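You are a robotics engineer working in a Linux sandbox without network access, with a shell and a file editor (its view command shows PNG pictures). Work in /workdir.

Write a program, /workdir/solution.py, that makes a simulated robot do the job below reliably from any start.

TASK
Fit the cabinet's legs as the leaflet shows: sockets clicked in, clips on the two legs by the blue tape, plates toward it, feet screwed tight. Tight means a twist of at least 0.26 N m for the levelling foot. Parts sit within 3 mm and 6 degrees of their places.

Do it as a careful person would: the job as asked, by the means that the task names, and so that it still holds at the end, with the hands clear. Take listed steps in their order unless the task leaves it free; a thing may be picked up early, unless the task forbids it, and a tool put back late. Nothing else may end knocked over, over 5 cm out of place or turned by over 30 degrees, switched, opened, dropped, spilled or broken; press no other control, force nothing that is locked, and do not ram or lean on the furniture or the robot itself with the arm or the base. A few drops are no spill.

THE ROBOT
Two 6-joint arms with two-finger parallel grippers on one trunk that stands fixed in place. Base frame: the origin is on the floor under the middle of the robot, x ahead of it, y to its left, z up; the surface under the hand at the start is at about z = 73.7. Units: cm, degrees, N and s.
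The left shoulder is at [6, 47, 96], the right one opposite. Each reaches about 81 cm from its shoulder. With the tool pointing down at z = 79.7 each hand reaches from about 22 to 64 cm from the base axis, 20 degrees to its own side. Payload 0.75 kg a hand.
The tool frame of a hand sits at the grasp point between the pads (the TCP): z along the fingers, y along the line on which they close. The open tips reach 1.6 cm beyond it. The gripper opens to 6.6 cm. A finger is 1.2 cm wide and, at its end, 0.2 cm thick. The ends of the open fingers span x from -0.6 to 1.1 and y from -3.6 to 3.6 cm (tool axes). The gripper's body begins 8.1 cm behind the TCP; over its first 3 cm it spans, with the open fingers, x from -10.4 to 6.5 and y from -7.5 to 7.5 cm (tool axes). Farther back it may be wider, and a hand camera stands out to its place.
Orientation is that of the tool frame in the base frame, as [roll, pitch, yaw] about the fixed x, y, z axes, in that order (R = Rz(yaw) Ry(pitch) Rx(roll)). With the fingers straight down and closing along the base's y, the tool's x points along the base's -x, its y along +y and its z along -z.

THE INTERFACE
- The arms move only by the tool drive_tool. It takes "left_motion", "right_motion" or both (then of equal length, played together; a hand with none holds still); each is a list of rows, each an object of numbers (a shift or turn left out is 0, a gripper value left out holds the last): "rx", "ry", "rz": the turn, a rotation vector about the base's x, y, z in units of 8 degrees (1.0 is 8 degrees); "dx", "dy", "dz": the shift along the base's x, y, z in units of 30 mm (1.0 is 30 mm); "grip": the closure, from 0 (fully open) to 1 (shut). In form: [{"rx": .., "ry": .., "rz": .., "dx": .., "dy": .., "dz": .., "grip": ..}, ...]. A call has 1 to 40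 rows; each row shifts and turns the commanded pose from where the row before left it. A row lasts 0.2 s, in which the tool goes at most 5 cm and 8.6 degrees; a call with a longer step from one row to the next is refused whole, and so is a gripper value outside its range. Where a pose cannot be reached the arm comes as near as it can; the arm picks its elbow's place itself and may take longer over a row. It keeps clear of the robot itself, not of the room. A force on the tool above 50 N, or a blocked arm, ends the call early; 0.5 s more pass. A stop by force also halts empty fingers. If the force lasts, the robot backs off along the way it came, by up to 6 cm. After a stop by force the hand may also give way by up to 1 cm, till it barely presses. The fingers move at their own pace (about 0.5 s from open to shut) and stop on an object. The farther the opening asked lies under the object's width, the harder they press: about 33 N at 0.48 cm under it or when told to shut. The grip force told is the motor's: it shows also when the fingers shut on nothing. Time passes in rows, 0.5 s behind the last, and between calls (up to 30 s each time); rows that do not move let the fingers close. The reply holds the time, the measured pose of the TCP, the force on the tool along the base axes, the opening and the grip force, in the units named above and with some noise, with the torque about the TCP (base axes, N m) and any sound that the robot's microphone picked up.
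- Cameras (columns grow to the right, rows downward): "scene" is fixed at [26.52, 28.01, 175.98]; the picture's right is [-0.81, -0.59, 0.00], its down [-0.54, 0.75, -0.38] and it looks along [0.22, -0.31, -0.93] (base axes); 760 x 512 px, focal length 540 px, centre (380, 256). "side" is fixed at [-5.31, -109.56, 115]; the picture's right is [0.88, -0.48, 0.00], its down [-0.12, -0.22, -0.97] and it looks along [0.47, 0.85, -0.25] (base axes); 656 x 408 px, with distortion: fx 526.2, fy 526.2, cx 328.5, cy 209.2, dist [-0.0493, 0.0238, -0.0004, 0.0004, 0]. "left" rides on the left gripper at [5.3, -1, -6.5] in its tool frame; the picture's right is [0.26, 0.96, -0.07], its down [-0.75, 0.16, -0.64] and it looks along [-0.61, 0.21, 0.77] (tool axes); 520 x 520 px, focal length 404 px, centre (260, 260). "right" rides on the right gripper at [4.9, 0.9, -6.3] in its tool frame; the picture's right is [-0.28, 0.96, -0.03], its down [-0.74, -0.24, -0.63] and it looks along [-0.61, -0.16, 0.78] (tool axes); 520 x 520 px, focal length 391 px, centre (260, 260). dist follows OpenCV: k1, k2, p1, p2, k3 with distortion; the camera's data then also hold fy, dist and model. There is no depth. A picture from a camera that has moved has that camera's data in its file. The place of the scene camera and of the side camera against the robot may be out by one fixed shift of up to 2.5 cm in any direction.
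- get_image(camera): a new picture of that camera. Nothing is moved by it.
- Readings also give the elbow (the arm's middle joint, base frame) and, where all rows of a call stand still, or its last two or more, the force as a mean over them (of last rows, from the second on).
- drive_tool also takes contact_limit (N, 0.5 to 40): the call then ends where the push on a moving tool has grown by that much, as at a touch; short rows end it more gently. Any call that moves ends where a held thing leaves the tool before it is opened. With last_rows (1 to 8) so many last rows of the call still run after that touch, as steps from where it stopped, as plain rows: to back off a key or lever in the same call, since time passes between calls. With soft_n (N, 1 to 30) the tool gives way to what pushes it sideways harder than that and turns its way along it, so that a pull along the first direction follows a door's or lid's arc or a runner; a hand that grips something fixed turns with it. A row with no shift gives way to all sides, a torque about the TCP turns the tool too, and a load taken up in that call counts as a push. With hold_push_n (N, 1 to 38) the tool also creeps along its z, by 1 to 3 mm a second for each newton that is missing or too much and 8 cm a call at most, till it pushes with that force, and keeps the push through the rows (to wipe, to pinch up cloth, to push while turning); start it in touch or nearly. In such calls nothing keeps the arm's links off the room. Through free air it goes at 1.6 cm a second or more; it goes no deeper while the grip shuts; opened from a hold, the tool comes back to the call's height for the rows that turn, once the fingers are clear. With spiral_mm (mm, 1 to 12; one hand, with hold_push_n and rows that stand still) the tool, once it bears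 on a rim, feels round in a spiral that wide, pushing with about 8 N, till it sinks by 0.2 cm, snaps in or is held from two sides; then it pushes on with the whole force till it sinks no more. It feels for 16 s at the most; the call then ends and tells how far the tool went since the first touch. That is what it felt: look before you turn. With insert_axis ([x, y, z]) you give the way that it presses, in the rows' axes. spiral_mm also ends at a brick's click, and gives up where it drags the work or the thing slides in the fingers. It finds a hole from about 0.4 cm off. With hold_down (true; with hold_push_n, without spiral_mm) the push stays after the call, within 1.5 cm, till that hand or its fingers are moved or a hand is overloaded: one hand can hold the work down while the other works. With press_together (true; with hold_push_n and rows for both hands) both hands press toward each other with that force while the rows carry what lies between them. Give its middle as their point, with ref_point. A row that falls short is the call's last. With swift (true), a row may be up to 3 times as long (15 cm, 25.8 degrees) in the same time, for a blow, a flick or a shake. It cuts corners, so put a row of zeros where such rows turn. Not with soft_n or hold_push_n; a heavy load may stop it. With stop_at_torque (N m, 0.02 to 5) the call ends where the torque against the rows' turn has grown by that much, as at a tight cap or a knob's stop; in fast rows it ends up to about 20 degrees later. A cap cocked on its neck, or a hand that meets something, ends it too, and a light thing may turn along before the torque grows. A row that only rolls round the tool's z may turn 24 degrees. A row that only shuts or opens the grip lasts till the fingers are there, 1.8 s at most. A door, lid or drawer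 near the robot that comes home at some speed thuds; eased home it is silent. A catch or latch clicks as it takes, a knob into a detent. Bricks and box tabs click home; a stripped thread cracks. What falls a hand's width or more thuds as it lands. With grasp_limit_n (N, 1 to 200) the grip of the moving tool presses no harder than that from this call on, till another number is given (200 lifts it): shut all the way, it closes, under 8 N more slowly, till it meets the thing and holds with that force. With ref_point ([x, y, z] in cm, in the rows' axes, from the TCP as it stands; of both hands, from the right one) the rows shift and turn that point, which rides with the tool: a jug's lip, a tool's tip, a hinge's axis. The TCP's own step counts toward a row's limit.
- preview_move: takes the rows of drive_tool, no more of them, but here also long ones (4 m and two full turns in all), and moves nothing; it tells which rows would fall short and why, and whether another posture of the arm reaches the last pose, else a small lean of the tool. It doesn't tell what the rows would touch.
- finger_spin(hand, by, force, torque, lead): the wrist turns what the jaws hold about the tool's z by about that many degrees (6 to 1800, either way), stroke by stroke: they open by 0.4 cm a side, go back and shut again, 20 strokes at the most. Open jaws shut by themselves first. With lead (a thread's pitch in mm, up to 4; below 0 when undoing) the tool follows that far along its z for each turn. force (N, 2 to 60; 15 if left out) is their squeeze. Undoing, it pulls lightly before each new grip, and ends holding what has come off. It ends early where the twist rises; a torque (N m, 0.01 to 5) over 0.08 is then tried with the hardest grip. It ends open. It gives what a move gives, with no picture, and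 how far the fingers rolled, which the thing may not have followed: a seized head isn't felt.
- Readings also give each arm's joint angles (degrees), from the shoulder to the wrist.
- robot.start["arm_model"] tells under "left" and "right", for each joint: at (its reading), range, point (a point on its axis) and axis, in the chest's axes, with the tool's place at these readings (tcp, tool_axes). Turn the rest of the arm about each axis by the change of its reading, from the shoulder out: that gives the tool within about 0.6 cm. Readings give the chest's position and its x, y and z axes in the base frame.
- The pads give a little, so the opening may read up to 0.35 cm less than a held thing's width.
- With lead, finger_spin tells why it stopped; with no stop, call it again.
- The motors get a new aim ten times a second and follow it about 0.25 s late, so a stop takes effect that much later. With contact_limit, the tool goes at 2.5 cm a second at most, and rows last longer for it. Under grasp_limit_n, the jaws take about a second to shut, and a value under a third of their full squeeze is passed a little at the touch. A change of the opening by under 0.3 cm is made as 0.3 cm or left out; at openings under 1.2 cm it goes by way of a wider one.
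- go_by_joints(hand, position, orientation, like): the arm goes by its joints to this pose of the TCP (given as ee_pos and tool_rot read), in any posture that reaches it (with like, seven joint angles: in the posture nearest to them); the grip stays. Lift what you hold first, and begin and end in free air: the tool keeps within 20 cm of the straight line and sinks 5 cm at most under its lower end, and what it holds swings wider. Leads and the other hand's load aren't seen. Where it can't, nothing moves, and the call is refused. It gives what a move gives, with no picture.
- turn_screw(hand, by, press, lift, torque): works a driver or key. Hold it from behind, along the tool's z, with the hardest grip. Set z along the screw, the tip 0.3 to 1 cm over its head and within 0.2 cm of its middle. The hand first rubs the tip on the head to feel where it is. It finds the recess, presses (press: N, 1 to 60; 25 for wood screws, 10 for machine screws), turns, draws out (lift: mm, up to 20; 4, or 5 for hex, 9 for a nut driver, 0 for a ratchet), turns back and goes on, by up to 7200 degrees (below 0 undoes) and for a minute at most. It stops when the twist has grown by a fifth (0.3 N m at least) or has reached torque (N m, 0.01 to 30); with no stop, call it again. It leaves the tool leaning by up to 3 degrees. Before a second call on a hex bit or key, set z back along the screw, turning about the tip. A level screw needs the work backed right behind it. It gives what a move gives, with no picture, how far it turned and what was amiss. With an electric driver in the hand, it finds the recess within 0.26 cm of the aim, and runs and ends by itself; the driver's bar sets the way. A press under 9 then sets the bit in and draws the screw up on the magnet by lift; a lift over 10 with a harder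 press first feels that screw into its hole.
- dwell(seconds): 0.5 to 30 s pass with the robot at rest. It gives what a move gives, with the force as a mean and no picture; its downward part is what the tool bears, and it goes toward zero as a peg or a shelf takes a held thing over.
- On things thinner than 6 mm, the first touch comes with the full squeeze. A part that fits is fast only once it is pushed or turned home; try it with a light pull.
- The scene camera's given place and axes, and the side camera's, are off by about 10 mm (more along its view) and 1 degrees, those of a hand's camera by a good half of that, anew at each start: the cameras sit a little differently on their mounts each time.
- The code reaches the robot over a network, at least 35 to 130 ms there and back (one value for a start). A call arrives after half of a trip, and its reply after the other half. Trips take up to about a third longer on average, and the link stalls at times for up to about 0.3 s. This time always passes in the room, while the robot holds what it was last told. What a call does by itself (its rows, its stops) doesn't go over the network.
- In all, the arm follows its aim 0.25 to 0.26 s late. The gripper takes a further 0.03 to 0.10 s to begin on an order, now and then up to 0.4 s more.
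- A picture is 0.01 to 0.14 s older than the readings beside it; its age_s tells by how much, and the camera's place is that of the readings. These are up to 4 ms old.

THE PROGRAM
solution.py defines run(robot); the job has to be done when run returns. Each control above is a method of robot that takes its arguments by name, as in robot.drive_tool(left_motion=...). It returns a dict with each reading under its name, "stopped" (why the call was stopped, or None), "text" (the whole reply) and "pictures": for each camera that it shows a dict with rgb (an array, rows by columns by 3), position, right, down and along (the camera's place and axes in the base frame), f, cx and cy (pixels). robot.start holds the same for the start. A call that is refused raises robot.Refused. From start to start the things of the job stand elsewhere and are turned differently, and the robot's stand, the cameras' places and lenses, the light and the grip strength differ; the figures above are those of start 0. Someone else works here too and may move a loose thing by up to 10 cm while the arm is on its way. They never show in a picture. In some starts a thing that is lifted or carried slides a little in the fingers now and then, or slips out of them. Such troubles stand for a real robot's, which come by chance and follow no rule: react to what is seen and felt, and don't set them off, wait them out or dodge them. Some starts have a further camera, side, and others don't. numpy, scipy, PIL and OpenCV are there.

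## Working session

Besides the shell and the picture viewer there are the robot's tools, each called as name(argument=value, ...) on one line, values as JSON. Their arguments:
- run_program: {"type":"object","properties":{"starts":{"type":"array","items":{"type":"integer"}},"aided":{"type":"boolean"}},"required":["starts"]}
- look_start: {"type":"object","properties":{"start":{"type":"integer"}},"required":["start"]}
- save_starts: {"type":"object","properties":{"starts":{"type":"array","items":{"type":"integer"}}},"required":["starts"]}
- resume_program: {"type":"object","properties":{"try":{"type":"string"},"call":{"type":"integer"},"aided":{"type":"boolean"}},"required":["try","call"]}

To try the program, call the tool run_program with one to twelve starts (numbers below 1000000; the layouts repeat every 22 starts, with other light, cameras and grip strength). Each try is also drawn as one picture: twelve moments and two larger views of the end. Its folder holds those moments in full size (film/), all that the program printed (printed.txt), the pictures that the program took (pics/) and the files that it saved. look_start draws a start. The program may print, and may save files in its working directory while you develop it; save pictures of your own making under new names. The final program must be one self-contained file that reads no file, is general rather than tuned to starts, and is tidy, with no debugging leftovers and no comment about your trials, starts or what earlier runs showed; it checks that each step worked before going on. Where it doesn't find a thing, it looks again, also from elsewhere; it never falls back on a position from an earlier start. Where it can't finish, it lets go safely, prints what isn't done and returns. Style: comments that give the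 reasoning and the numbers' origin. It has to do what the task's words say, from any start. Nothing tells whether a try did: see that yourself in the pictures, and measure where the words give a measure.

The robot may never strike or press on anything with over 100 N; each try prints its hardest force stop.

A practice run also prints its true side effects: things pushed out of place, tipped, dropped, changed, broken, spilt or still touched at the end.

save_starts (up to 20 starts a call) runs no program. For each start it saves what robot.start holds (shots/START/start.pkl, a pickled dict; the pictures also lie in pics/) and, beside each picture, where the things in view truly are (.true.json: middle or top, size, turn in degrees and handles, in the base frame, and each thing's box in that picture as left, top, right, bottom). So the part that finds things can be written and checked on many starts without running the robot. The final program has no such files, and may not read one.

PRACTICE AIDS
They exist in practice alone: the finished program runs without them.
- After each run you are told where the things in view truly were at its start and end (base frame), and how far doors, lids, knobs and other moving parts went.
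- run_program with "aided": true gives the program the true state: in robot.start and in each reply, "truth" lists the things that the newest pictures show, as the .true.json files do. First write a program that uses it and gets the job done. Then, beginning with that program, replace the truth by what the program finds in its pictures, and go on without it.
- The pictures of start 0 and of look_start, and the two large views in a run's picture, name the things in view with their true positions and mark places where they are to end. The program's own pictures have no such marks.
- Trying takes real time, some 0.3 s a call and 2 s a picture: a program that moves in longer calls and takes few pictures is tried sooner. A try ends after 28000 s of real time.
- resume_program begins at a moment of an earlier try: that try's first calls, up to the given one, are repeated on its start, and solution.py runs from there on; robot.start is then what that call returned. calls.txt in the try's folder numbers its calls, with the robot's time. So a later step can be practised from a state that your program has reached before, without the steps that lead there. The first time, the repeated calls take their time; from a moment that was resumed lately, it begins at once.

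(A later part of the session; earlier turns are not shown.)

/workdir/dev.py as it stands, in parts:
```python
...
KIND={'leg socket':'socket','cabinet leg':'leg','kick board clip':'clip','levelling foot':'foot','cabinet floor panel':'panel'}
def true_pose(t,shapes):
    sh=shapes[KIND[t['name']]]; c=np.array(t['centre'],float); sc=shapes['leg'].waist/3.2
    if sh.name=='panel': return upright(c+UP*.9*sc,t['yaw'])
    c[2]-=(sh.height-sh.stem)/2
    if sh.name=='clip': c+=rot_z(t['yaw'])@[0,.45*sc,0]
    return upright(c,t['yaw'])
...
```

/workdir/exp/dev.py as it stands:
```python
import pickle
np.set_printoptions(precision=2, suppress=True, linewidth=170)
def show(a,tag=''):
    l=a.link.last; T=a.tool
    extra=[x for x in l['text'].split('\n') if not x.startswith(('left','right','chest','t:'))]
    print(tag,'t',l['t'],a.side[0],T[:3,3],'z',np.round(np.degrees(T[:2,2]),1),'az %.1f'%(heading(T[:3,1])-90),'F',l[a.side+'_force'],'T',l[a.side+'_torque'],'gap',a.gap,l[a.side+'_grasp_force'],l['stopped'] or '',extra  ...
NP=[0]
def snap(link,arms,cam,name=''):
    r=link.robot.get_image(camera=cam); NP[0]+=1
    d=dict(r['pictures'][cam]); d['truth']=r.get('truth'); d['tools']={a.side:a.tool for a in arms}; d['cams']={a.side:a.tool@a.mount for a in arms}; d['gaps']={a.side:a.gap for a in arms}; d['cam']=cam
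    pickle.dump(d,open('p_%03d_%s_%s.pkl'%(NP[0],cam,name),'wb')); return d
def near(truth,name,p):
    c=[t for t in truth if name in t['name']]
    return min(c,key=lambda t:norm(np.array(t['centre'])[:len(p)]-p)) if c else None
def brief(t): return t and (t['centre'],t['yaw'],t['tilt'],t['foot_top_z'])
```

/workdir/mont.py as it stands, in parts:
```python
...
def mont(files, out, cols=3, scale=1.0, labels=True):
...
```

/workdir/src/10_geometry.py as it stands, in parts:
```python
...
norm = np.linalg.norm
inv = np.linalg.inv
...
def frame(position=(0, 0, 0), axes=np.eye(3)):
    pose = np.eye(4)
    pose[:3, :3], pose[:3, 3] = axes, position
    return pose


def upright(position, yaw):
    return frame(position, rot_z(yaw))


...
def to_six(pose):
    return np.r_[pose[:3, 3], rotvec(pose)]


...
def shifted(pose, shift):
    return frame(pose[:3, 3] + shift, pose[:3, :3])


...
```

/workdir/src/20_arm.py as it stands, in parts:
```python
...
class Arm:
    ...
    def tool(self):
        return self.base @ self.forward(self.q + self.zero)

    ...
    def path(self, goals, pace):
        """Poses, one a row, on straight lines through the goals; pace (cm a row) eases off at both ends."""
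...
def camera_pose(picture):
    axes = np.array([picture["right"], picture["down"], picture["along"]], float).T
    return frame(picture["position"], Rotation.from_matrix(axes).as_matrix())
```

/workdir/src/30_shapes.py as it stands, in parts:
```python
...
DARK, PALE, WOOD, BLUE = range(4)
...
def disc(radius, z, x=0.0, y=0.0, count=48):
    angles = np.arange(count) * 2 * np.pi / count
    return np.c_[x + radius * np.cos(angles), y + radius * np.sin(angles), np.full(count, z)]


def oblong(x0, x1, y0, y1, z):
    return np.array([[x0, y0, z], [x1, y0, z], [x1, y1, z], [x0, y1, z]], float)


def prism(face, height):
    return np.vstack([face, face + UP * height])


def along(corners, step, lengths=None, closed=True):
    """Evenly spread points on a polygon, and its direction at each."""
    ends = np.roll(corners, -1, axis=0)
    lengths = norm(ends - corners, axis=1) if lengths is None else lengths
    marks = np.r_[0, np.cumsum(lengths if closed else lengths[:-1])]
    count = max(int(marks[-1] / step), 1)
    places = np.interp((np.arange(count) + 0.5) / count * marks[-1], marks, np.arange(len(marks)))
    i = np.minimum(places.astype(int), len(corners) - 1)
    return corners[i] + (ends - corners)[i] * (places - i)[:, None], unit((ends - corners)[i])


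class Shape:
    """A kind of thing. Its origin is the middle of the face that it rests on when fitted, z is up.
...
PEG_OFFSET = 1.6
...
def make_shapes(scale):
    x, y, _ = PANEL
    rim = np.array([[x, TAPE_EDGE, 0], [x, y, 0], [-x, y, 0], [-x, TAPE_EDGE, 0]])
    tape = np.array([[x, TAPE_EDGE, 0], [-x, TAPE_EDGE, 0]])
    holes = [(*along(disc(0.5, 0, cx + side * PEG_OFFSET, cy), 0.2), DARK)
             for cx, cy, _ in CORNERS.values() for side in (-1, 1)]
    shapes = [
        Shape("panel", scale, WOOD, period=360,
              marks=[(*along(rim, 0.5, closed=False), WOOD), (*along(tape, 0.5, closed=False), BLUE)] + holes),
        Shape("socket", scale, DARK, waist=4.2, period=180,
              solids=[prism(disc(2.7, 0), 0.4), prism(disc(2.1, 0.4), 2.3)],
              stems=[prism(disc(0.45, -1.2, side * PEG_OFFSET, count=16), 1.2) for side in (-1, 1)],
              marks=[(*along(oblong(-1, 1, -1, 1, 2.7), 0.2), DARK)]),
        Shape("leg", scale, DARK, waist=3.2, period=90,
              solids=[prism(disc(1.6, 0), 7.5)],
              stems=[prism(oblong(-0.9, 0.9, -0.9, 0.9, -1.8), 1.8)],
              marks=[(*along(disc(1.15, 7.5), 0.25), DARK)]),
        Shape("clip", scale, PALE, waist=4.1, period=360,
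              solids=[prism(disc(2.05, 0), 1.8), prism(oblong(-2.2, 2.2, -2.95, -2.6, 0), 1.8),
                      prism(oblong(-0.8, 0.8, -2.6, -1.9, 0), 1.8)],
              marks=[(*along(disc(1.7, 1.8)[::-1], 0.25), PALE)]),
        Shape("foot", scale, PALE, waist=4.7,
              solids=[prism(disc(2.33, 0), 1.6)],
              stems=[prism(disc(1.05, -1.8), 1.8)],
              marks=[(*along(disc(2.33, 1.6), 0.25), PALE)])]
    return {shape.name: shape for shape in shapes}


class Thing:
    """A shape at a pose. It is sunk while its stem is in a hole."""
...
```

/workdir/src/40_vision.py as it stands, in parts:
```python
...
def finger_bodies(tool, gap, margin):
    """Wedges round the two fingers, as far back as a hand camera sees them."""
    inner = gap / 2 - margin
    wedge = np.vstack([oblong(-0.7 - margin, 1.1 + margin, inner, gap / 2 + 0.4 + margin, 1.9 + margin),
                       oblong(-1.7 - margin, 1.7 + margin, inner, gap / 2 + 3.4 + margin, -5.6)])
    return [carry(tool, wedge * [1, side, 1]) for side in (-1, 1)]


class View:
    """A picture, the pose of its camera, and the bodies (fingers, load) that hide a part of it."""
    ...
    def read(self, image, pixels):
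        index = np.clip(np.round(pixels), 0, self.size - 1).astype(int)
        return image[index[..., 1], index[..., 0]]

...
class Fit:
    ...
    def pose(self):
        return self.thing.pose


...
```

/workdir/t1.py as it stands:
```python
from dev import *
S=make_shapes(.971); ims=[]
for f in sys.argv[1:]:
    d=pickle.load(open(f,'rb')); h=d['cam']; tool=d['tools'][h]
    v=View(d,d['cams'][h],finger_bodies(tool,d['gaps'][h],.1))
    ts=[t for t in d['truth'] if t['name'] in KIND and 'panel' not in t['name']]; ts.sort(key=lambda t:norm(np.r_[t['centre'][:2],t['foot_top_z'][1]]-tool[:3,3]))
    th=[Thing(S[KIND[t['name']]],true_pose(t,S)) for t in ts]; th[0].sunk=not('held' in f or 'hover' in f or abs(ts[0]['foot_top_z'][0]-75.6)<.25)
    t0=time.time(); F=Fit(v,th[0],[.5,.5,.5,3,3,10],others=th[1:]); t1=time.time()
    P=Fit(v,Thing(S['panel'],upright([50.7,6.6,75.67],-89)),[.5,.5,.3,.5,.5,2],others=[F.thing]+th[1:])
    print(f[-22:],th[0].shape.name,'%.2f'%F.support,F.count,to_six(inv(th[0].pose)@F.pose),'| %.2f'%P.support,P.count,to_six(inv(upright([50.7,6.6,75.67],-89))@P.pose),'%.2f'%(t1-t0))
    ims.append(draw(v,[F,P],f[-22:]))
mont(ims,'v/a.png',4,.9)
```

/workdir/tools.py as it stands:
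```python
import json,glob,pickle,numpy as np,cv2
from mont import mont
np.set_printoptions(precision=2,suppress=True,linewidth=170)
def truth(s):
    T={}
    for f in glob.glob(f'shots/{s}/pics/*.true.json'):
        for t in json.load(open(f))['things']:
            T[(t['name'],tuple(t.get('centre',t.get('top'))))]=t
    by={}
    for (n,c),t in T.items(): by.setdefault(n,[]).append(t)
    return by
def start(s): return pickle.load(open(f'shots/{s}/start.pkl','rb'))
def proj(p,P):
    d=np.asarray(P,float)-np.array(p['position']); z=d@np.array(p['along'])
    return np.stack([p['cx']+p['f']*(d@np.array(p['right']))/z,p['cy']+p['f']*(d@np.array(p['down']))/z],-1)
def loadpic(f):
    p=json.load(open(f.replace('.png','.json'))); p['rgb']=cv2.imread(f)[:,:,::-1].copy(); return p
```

View /workdir/v/a.png

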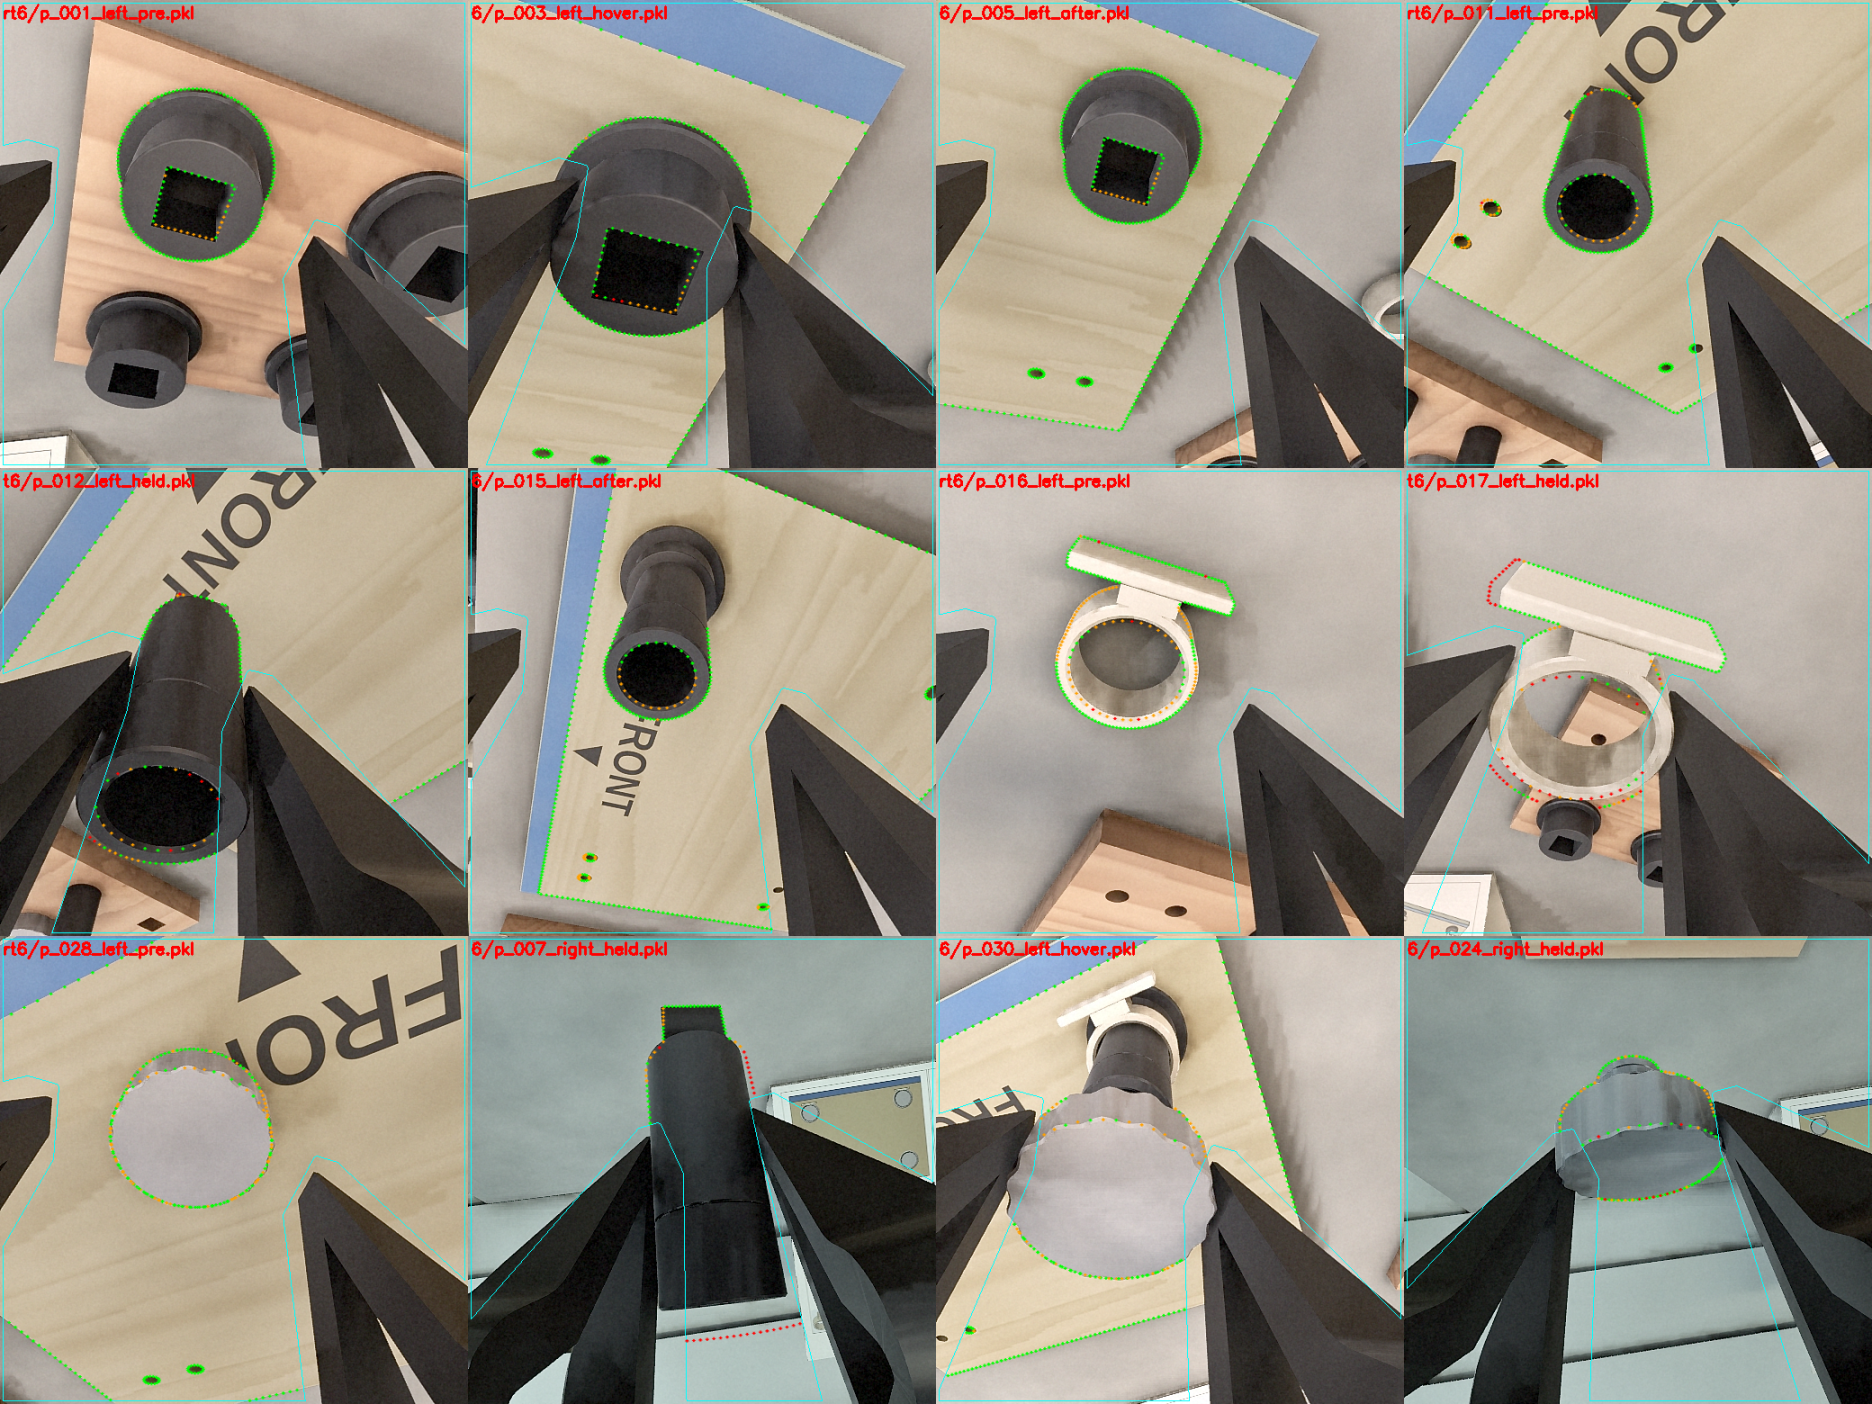

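```bash
cd /workdir && python3 - <<'EOF'
import re
s=open('src/30_shapes.py').read()
s=s.replace('''def along(corners''','''def drum(radius, z0, z1, bevel):
    return np.vstack([prism(disc(radius - bevel, z0), z1 - z0), prism(disc(radius, z0 + bevel), z1 - z0 - 2 * bevel)])


def along(corners''')
open('src/30_shapes.py','w').write(s)
s=open('src/40_vision.py').read()
s=s.replace("oblong(-0.7 - margin, 1.1 + margin, inner, gap / 2 + 0.4 + margin, 1.9 + margin)","oblong(-0.6 - margin, 0.8 + margin, inner, gap / 2 + 0.3 + margin, 1.8 + margin)").replace("oblong(-1.7 - margin, 1.7 + margin, inner, gap / 2 + 3.4 + margin, -5.6)","oblong(-1.5 - margin, 1.7 + margin, inner + 0.3, gap / 2 + 3.4 + margin, -5.6)")
open('src/40_vision.py','w').write(s)
EOF
python3 - <<'EOF'
import sys; sys.path.insert(0,'/workdir')
from dev import *
import collections
R=collections.defaultdict(list)
for s in range(26):
    T=truth(s); p=T['cabinet floor panel'][0]; sc=(p['size'][0]+p['size'][1])/67
    for n,l in T.items():
        for t in l[:1]: R[n].append(np.r_[np.array(t['size'])/sc,(np.array(t['foot_top_z'])-p['foot_top_z'][0])/sc,(t['centre'][2]-p['centre'][2])/sc+.9])
for n,l in R.items(): print(n,np.round(np.mean(l,0),3).tolist(),np.std(l,0))
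def crop(f,box,k):
    im=pickle.load(open(glob.glob(f)[0],'rb'))['rgb'][box[1]:box[3],box[0]:box[2],::-1]; im=(255*(im/255.)**.55).astype(np.uint8); return cv2.resize(im,None,fx=k,fy=k,interpolation=cv2.INTER_CUBIC)
mont([crop('runs/011_start6/p_003*',(60,100,360,400),2),crop('runs/011_start6/p_015*',(70,40,370,340),2),crop('runs/011_start6/p_017*',(70,90,370,390),2),crop('runs/011_start6/p_013*',(60,160,360,460),2),crop('runs/011_start6/p_024*',(120,80,420,380),2),crop('runs/011_start6/p_021*',(70,40,370,340),2)],'v/a.png',3,.85)
EOF
```

```text
cabinet floor panel [38.004, 28.996, 1.802, 0.0, 1.793, 0.9] [0.02 0.02 0.03 0.   0.04 0.  ]
cabinet leg [3.209, 3.209, 9.296, 0.397, 9.681, 5.049] [0.03 0.03 0.03 0.04 0.04 0.04]
kick board clip [4.407, 4.975, 1.802, 0.0, 1.793, 0.9] [0.03 0.03 0.03 0.   0.04 0.  ]
leg socket [5.396, 5.396, 3.895, 0.6, 4.499, 2.55] [0.03 0.03 0.02 0.05 0.04 0.05]
levelling foot [4.796, 4.796, 3.392, 0.397, 3.793, 2.089] [0.04 0.04 0.03 0.04 0.03 0.04]
leg block [15.991, 31.004, 2.179, 0.0, 2.188, 1.099] [0.04 0.03 0.03 0.   0.04 0.02]
```

View /workdir/v/a.png

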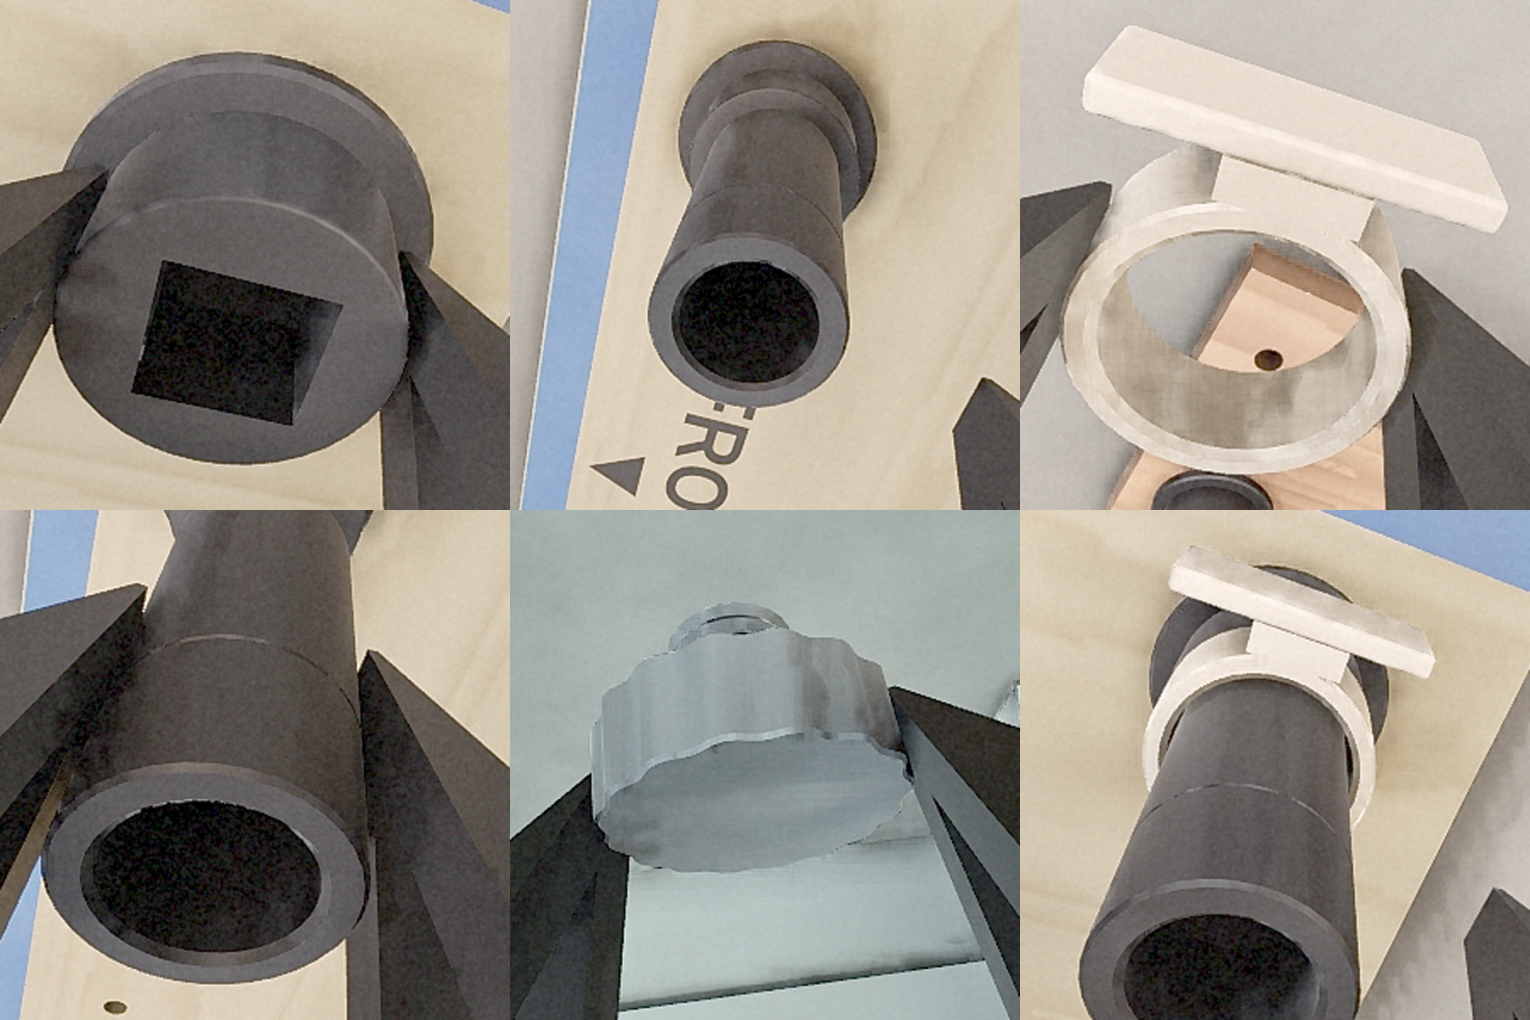

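```bash
cd /workdir && cat > t2.py <<'EOF'
from dev import *
from scipy.optimize import minimize
sc=.971; S=make_shapes(sc)
def slab(x,y0,y1,z0,z1,b): return np.vstack([prism(oblong(-x,x,y0+b,y1-b,z0+b),z1-z0-2*b),prism(oblong(-x+b,x-b,y0,y1,z0+b),z1-z0-2*b),prism(oblong(-x+b,x-b,y0+b,y1-b,z0),z1-z0)])
M={'socket':([2.1,.4,.06,.06,.97],lambda v:Shape('socket',sc,DARK,solids=[drum(2.7,0,v[1],v[2]),drum(v[0],.3,2.7,v[3])],stems=[],marks=[(*along(oblong(-v[4],v[4],-v[4],v[4],2.7),.2),DARK)])),
'leg':([.08,1.12,.1,.9],lambda v:Shape('leg',sc,DARK,solids=[drum(1.6,0,7.5,v[0])],stems=[prism(oblong(-v[3],v[3],-v[3],v[3],-1.8),1.8)],marks=[(*along(disc(v[1],7.5-v[2]),.25),DARK)])),
'clip':([2.07,.08,1.75,.06,2.9,2.5,.06,.8,.05],lambda v:Shape('clip',sc,PALE,solids=[drum(v[0],0,1.8,v[1]),slab(2.2,-v[4],-v[5],0,1.8,v[6]),prism(oblong(-v[7],v[7],-2.6,-1.9,v[8]),1.8-2*v[8])],marks=[(*along(disc(v[2],1.8-v[3])[::-1],.25),PALE)])),
'foot':([2.33,.06,1.0],lambda v:Shape('foot',sc,PALE,solids=[drum(v[0],0,1.6,v[1])],stems=[drum(v[2],-1.8,0,.1)],marks=[(*along(disc(v[0],1.6-v[1]),.25),PALE)]))}
D={k:[] for k in M}
for f in sorted(glob.glob('runs/01[13]_start6/p_*_[lr]*.pkl')):
    if any(w in f for w in('spin','_in','_end','stroke','set')) or '011' in f[:9] and int(f.split('p_')[1][:3])>30: continue
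    d=pickle.load(open(f,'rb')); h=d['cam']; tool=d['tools'][h]
    v=View(d,d['cams'][h],finger_bodies(tool,d['gaps'][h],.05))
    ts=[t for t in d['truth'] or [] if t['name'] in KIND and 'panel' not in t['name']]; ts.sort(key=lambda t:norm(np.r_[t['centre'][:2],t['foot_top_z'][1]]-tool[:3,3]))
    if not ts: continue
    th=[Thing(S[KIND[t['name']]],true_pose(t,S)) for t in ts]; th[0].sunk=not('held' in f or 'hover' in f or abs(ts[0]['foot_top_z'][0]-75.6)<.25)
    k=th[0].shape.name; th[0].shape=M[k][1](M[k][0])
    F=max((Fit(v,th[0].at(shifted(th[0].pose,s)),[.5,.5,.5,3,3,10],(16,10,6,4,3,3),others=th[1:]) for s in np.r_[np.eye(3),-np.eye(3)]*.2),key=lambda F:F.support)
    D[k].append((f,v,F.thing,th))
for k in sys.argv[1:]:
    def cost(x,pr=False):
        sh=M[k][1](x); c=0; dz=[]
        for f,v,t,th in D[k]:
            F=Fit(v,Thing(sh,t.pose,t.sunk),[.5,.5,.5,2,2,10],(6,4,4),others=th[1:]); _,_,_,found,miss,_=F.debug
            c+=np.where(found,np.log(1+np.minimum(miss**2,25)*2),3).mean(); e=to_six(inv(th[0].pose)@F.pose); dz.append(e[2])
            if pr: print(f[5:8],f[-22:],'%.2f'%F.support,F.count,'%.2f'%np.median(abs(miss)),F.pose[:3,3]-th[0].place,e[3:])
        return c/len(D[k])+3*np.mean(dz)**2
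    x0=np.array(M[k][0]); r=minimize(cost,x0,method='Nelder-Mead',options=dict(initial_simplex=np.vstack([x0,x0+np.eye(len(x0))*.04]),maxfev=40*len(x0),xatol=.003,fatol=.002))
    print(k,cost(x0),r.fun,r.x.round(3).tolist()); cost(r.x,True)
EOF
export OMP_NUM_THREADS=1; (python3 t2.py socket leg > v/o1 &  python3 t2.py clip foot > v/o2; wait); cat v/o1 v/o2
```

```text
socket 0.5538746861863799 0.17188094711999133 [2.086, 0.379, 0.036, 0.076, 1.025]
011 rt6/p_001_left_pre.pkl 0.98 171 0.10 [ 0.07  0.14 -0.29] [ 0.53  0.04 -0.28]
011 t6/p_002_left_held.pkl 0.95 127 0.16 [ 0.17  0.18 -0.21] [ 0.4   0.04 -0.21]
011 6/p_003_left_hover.pkl 0.97 135 0.17 [ 0.08  0.09 -0.07] [ 0.48  0.07 -0.11]
011 6/p_005_left_after.pkl 0.98 167 0.10 [ 0.11  0.05 -0.04] [-1.75 -0.13 -0.04]
013 t6/p_001_left_held.pkl 0.96 146 0.15 [ 0.33  0.05 -0.2 ] [-0.21  0.38  0.34]
013 6/p_002_left_after.pkl 0.99 137 0.12 [ 0.27 -0.09  0.18] [ 0.78 -0.24  0.02]
013 6/p_003_right_held.pkl 0.95 156 0.13 [ 0.19 -0.03 -0.03] [-0.05  0.01  1.01]
013 /p_004_right_after.pkl 1.00 151 0.07 [ 0.24  0.09 -0.02] [-0.1   0.8   0.27]
leg 0.36164455161846 0.29914107159448805 [0.092, 1.106, 0.114, 0.935]
011 t6/p_006_right_pre.pkl 0.98 124 0.15 [ 0.3   0.01 -0.33] [-0.25  0.53  3.29]
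011 6/p_007_right_held.pkl 0.78 115 0.17 [ 0.23 -0.01 -0.39] [-1.63 -1.47 -0.1 ]
011 /p_008_right_hover.pkl 0.82 116 0.32 [ 0.11  0.04 -0.06] [-0.87 -4.41  0.46]
011 /p_010_right_after.pkl 0.94 133 0.14 [ 0.33  0.13 -0.05] [-0.27 -0.14  0.52]
011 rt6/p_011_left_pre.pkl 0.94 142 0.15 [ 0.17  0.08 -0.02] [ 0.2  -0.23 -3.09]
011 t6/p_012_left_held.pkl 0.92 100 0.17 [ 0.23  0.15 -0.02] [0.36 0.8  3.21]
011 6/p_013_left_hover.pkl 0.99 73 0.11 [ 0.19  0.05 -0.11] [0.37 0.8  0.84]
011 6/p_015_left_after.pkl 0.99 96 0.10 [ 0.11  0.   -0.1 ] [0.75 0.11 1.13]
011 6/p_021_left_after.pkl 0.99 96 0.13 [ 0.18  0.09 -0.05] [-0.22  0.36 -2.27]
013 6/p_005_right_held.pkl 0.91 78 0.15 [-0.02 -0.12 -0.1 ] [ 0.68 -0.12 -3.03]
013 /p_006_right_after.pkl 0.99 86 0.08 [ 0.06 -0.05 -0.  ] [-0.31  0.02  3.97]
clip 0.8389297709940247 0.4597561355441476 [2.074, 0.098, 1.783, 0.038, 2.881, 2.48, 0.085, 0.783, 0.067]
011 rt6/p_016_left_pre.pkl 0.95 237 0.21 [-0.03  0.13 -0.16] [ 0.23 -0.37  0.32]
011 t6/p_017_left_held.pkl 0.90 182 0.20 [-0.    0.15 -0.19] [ 0.46 -0.46 -0.16]
011 6/p_018_left_hover.pkl 0.94 153 0.32 [ 0.06  0.16 -0.07] [ 0.36 -0.32 -0.14]
foot 1.2959971212838208 1.2325556199603727 [2.318, 0.088, 0.99]
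011 t6/p_023_right_pre.pkl 0.91 177 0.91 [ 0.05 -0.07 -0.11] [-0.14  0.79  7.81]
011 6/p_024_right_held.pkl 0.92 142 0.77 [ 0.09 -0.13 -0.23] [-0.38  0.81 -2.5 ]
011 /p_025_right_hover.pkl 1.00 140 0.71 [ 0.14 -0.02  0.06] [-0.6   0.5  -0.72]
011 /p_027_right_after.pkl 0.98 177 0.96 [ 0.2  -0.04  0.12] [0.79 1.02 4.04]
011 rt6/p_028_left_pre.pkl 0.99 178 1.18 [0.16 0.03 0.1 ] [ 0.08 -0.    6.8 ]
011 t6/p_029_left_held.pkl 0.97 120 1.08 [0.14 0.11 0.08] [ 0.44  0.46 -0.08]
011 6/p_030_left_hover.pkl 1.00 100 1.06 [ 0.11  0.22 -0.01] [ 0.7   0.83 -1.25]
013 6/p_007_right_held.pkl 0.95 122 1.22 [-0.06 -0.14 -0.06] [ 0.64  0.21 -0.68]
```

```bash
cd /workdir && python3 - <<'EOF'
s=open('src/30_shapes.py').read()
a=s.index('        Shape("socket"'); b=s.index('    return {shape.name')
s=s[:a]+'''        Shape("socket", scale, DARK, waist=4.2, period=180,
              solids=[drum(2.7, 0, 0.38, 0.04), drum(2.09, 0.3, 2.7, 0.08)],
              stems=[prism(disc(0.43, -1.2, side * PEG_OFFSET, count=16), 1.2) for side in (-1, 1)],
              marks=[(*along(oblong(-1.025, 1.025, -1.025, 1.025, 2.7), 0.2), DARK)]),
        Shape("leg", scale, DARK, waist=3.2, period=90,
              solids=[drum(1.6, 0, 7.5, 0.09)],
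              stems=[prism(oblong(-0.935, 0.935, -0.935, 0.935, -1.8), 1.8)],
              marks=[(*along(disc(1.105, 7.39), 0.25), DARK)]),
        Shape("clip", scale, PALE, waist=4.15, period=360,  # ring, plate (at -y, as the panel's tape), neck
              solids=[drum(2.075, 0, 1.8, 0.1), prism(oblong(-2.17, 2.17, -2.85, -2.51, 0.05), 1.7),
                      prism(oblong(-0.79, 0.79, -2.6, -1.9, 0.07), 1.66)],
              marks=[(*along(disc(1.78, 1.76)[::-1], 0.25), PALE)]),
        Shape("foot", scale, PALE, waist=4.75,
              solids=[drum(2.32, 0, 1.6, 0.09)],
              stems=[drum(1.0, -1.8, 0, 0.1)],
              marks=[(*along(disc(2.32, 1.51), 0.25), PALE)])]
'''+s[b:]
open('src/30_shapes.py','w').write(s)
EOF
cat > t3.py <<'EOF'
from dev import *
from scipy.optimize import minimize
def mk(v,sc):
    x,y=19,14.5+v[0]; te=-12.7+v[1]
    rim=np.array([[x,te,0],[x,y,0],[-x,y,0],[-x,te,0]]); tape=np.array([[x,te,v[5]],[-x,te,v[5]]])
    holes=[(*along(disc(.5+v[4],0,sx*(13.5+v[2])+s*(1.6+v[6]),sy*(9+v[3])),.2),DARK) for sx in(-1,1) for sy in(-1,1) for s in(-1,1)]
    return Shape('panel',sc,WOOD,marks=[(*along(rim,.5,closed=False),WOOD),(*along(tape,.5,closed=False),BLUE)]+holes)
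s=int(sys.argv[1]); pan=truth(s)['cabinet floor panel'][0]; sc=(pan['size'][0]+pan['size'][1])/67; P=upright([*pan['centre'][:2],pan['centre'][2]+.9*sc],pan['yaw'])
C=pickle.load(open(f'runs/004_start{s}/cal.pkl','rb')); fs=[f for h in('left','right') for f in sorted(glob.glob(f'runs/004_start{s}/p_*_{h}_.pkl'))]
V=[]
for c,f in zip(C,fs):
    if c['frac']<.85: continue
    d=pickle.load(open(f,'rb')); h=c['h']; r=d['r']; tool=frame(r[h+'_ee_pos'],Rotation.from_euler('xyz',r[h+'_tool_rot'],degrees=True).as_matrix())
    V.append(View(d,c['T'],finger_bodies(c['T']@inv(camera_pose(d))@tool,6.6,.7)))
V=V[::2]
def cost(x,pr=False):
    sh=mk(x,sc); c=0
    for v in V:
        F=Fit(v,Thing(sh,P),[1,1,1,2,2,2],(4,3)); _,_,_,found,miss,_=F.debug; c+=np.where(found,np.log(1+np.minimum(miss**2,25)*8),3).mean()
        if pr: print('%.2f/%.2f'%(F.support,np.median(abs(miss))),end=' ')
    return c/len(V)
x0=np.zeros(7); r=minimize(cost,x0,method='Nelder-Mead',options=dict(initial_simplex=np.vstack([x0,x0+np.eye(7)*.03]),maxfev=250,xatol=.003,fatol=.002)); print(s,len(V),cost(x0),r.fun,r.x.round(3).tolist()); cost(r.x,True); print()
EOF
export OMP_NUM_THREADS=1; (python3 t3.py 6 > v/o1 &  python3 t3.py 12 > v/o2; wait); cat v/o1 v/o2; python3 t1.py runs/013_start6/p_00[2346]* runs/009_start6/p_*left*after*
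```

```text
6 33 0.4747775572538056 0.12018946947812845 [0.01, -0.207, -0.001, -0.001, 0.007, 0.048, -0.0]
1.00/0.07 1.00/0.08 1.00/0.07 1.00/0.07 1.00/0.05 1.00/0.10 1.00/0.08 1.00/0.08 1.00/0.08 1.00/0.10 1.00/0.08 1.00/0.08 1.00/0.09 1.00/0.08 1.00/0.07 1.00/0.08 1.00/0.08 1.00/0.08 1.00/0.09 1.00/0.09 1.00/0.11 1.00/0.07 1.00/0.09 1.00/0.08 1.00/0.09 1.00/0.09 1.00/0.10 1.00/0.08 1.00/0.08 1.00/0.07 1.00/0.09 1.00/0.10 1.00/0.10 
12 31 0.5426876552859338 0.17652594655189358 [0.038, -0.207, -0.011, 0.005, -0.014, 0.031, -0.005]
1.00/0.10 1.00/0.07 1.00/0.11 1.00/0.12 1.00/0.08 0.99/0.12 1.00/0.09 1.00/0.09 1.00/0.08 1.00/0.11 1.00/0.09 1.00/0.08 1.00/0.10 1.00/0.08 1.00/0.08 1.00/0.06 1.00/0.09 1.00/0.09 1.00/0.10 1.00/0.08 1.00/0.07 1.00/0.10 1.00/0.09 1.00/0.08 0.98/0.13 1.00/0.10 1.00/0.09 1.00/0.10 1.00/0.10 1.00/0.09 1.00/0.08 
6/p_002_left_after.pkl socket 0.90 134 [-0.15  0.26  0.19  2.77 -0.04 -0.58] | 0.90 91 [ 0.14  0.05  0.1  -0.03 -0.06  0.03] 0.01
6/p_003_right_held.pkl socket 0.99 149 [-0.12  0.14 -0.03 -0.11  0.    0.94] | 0.85 158 [-0.1  -0.19  0.02 -0.26  0.15  0.21] 0.01
/p_004_right_after.pkl socket 1.00 150 [-0.09  0.24 -0.02 -0.11  0.74  0.29] | 0.93 220 [-0.07 -0.    0.05 -0.25  0.03  0.33] 0.01
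/p_006_right_after.pkl leg 0.99 87 [-0.06 -0.05  0.   -0.3   0.05 -1.76] | 1.00 128 [-0.06 -0.34 -0.   -0.28  0.03  0.31] 0.01Traceback (most recent call last):
  File "/workdir/t1.py", line 4, in <module>
    d=pickle.load(open(f,'rb')); h=d['cam']; tool=d['tools'][h]
                  ~~~~^^^^^^^^
FileNotFoundError: [Errno 2] No such file or directory: 'runs/009_start6/p_*left*after*'
```

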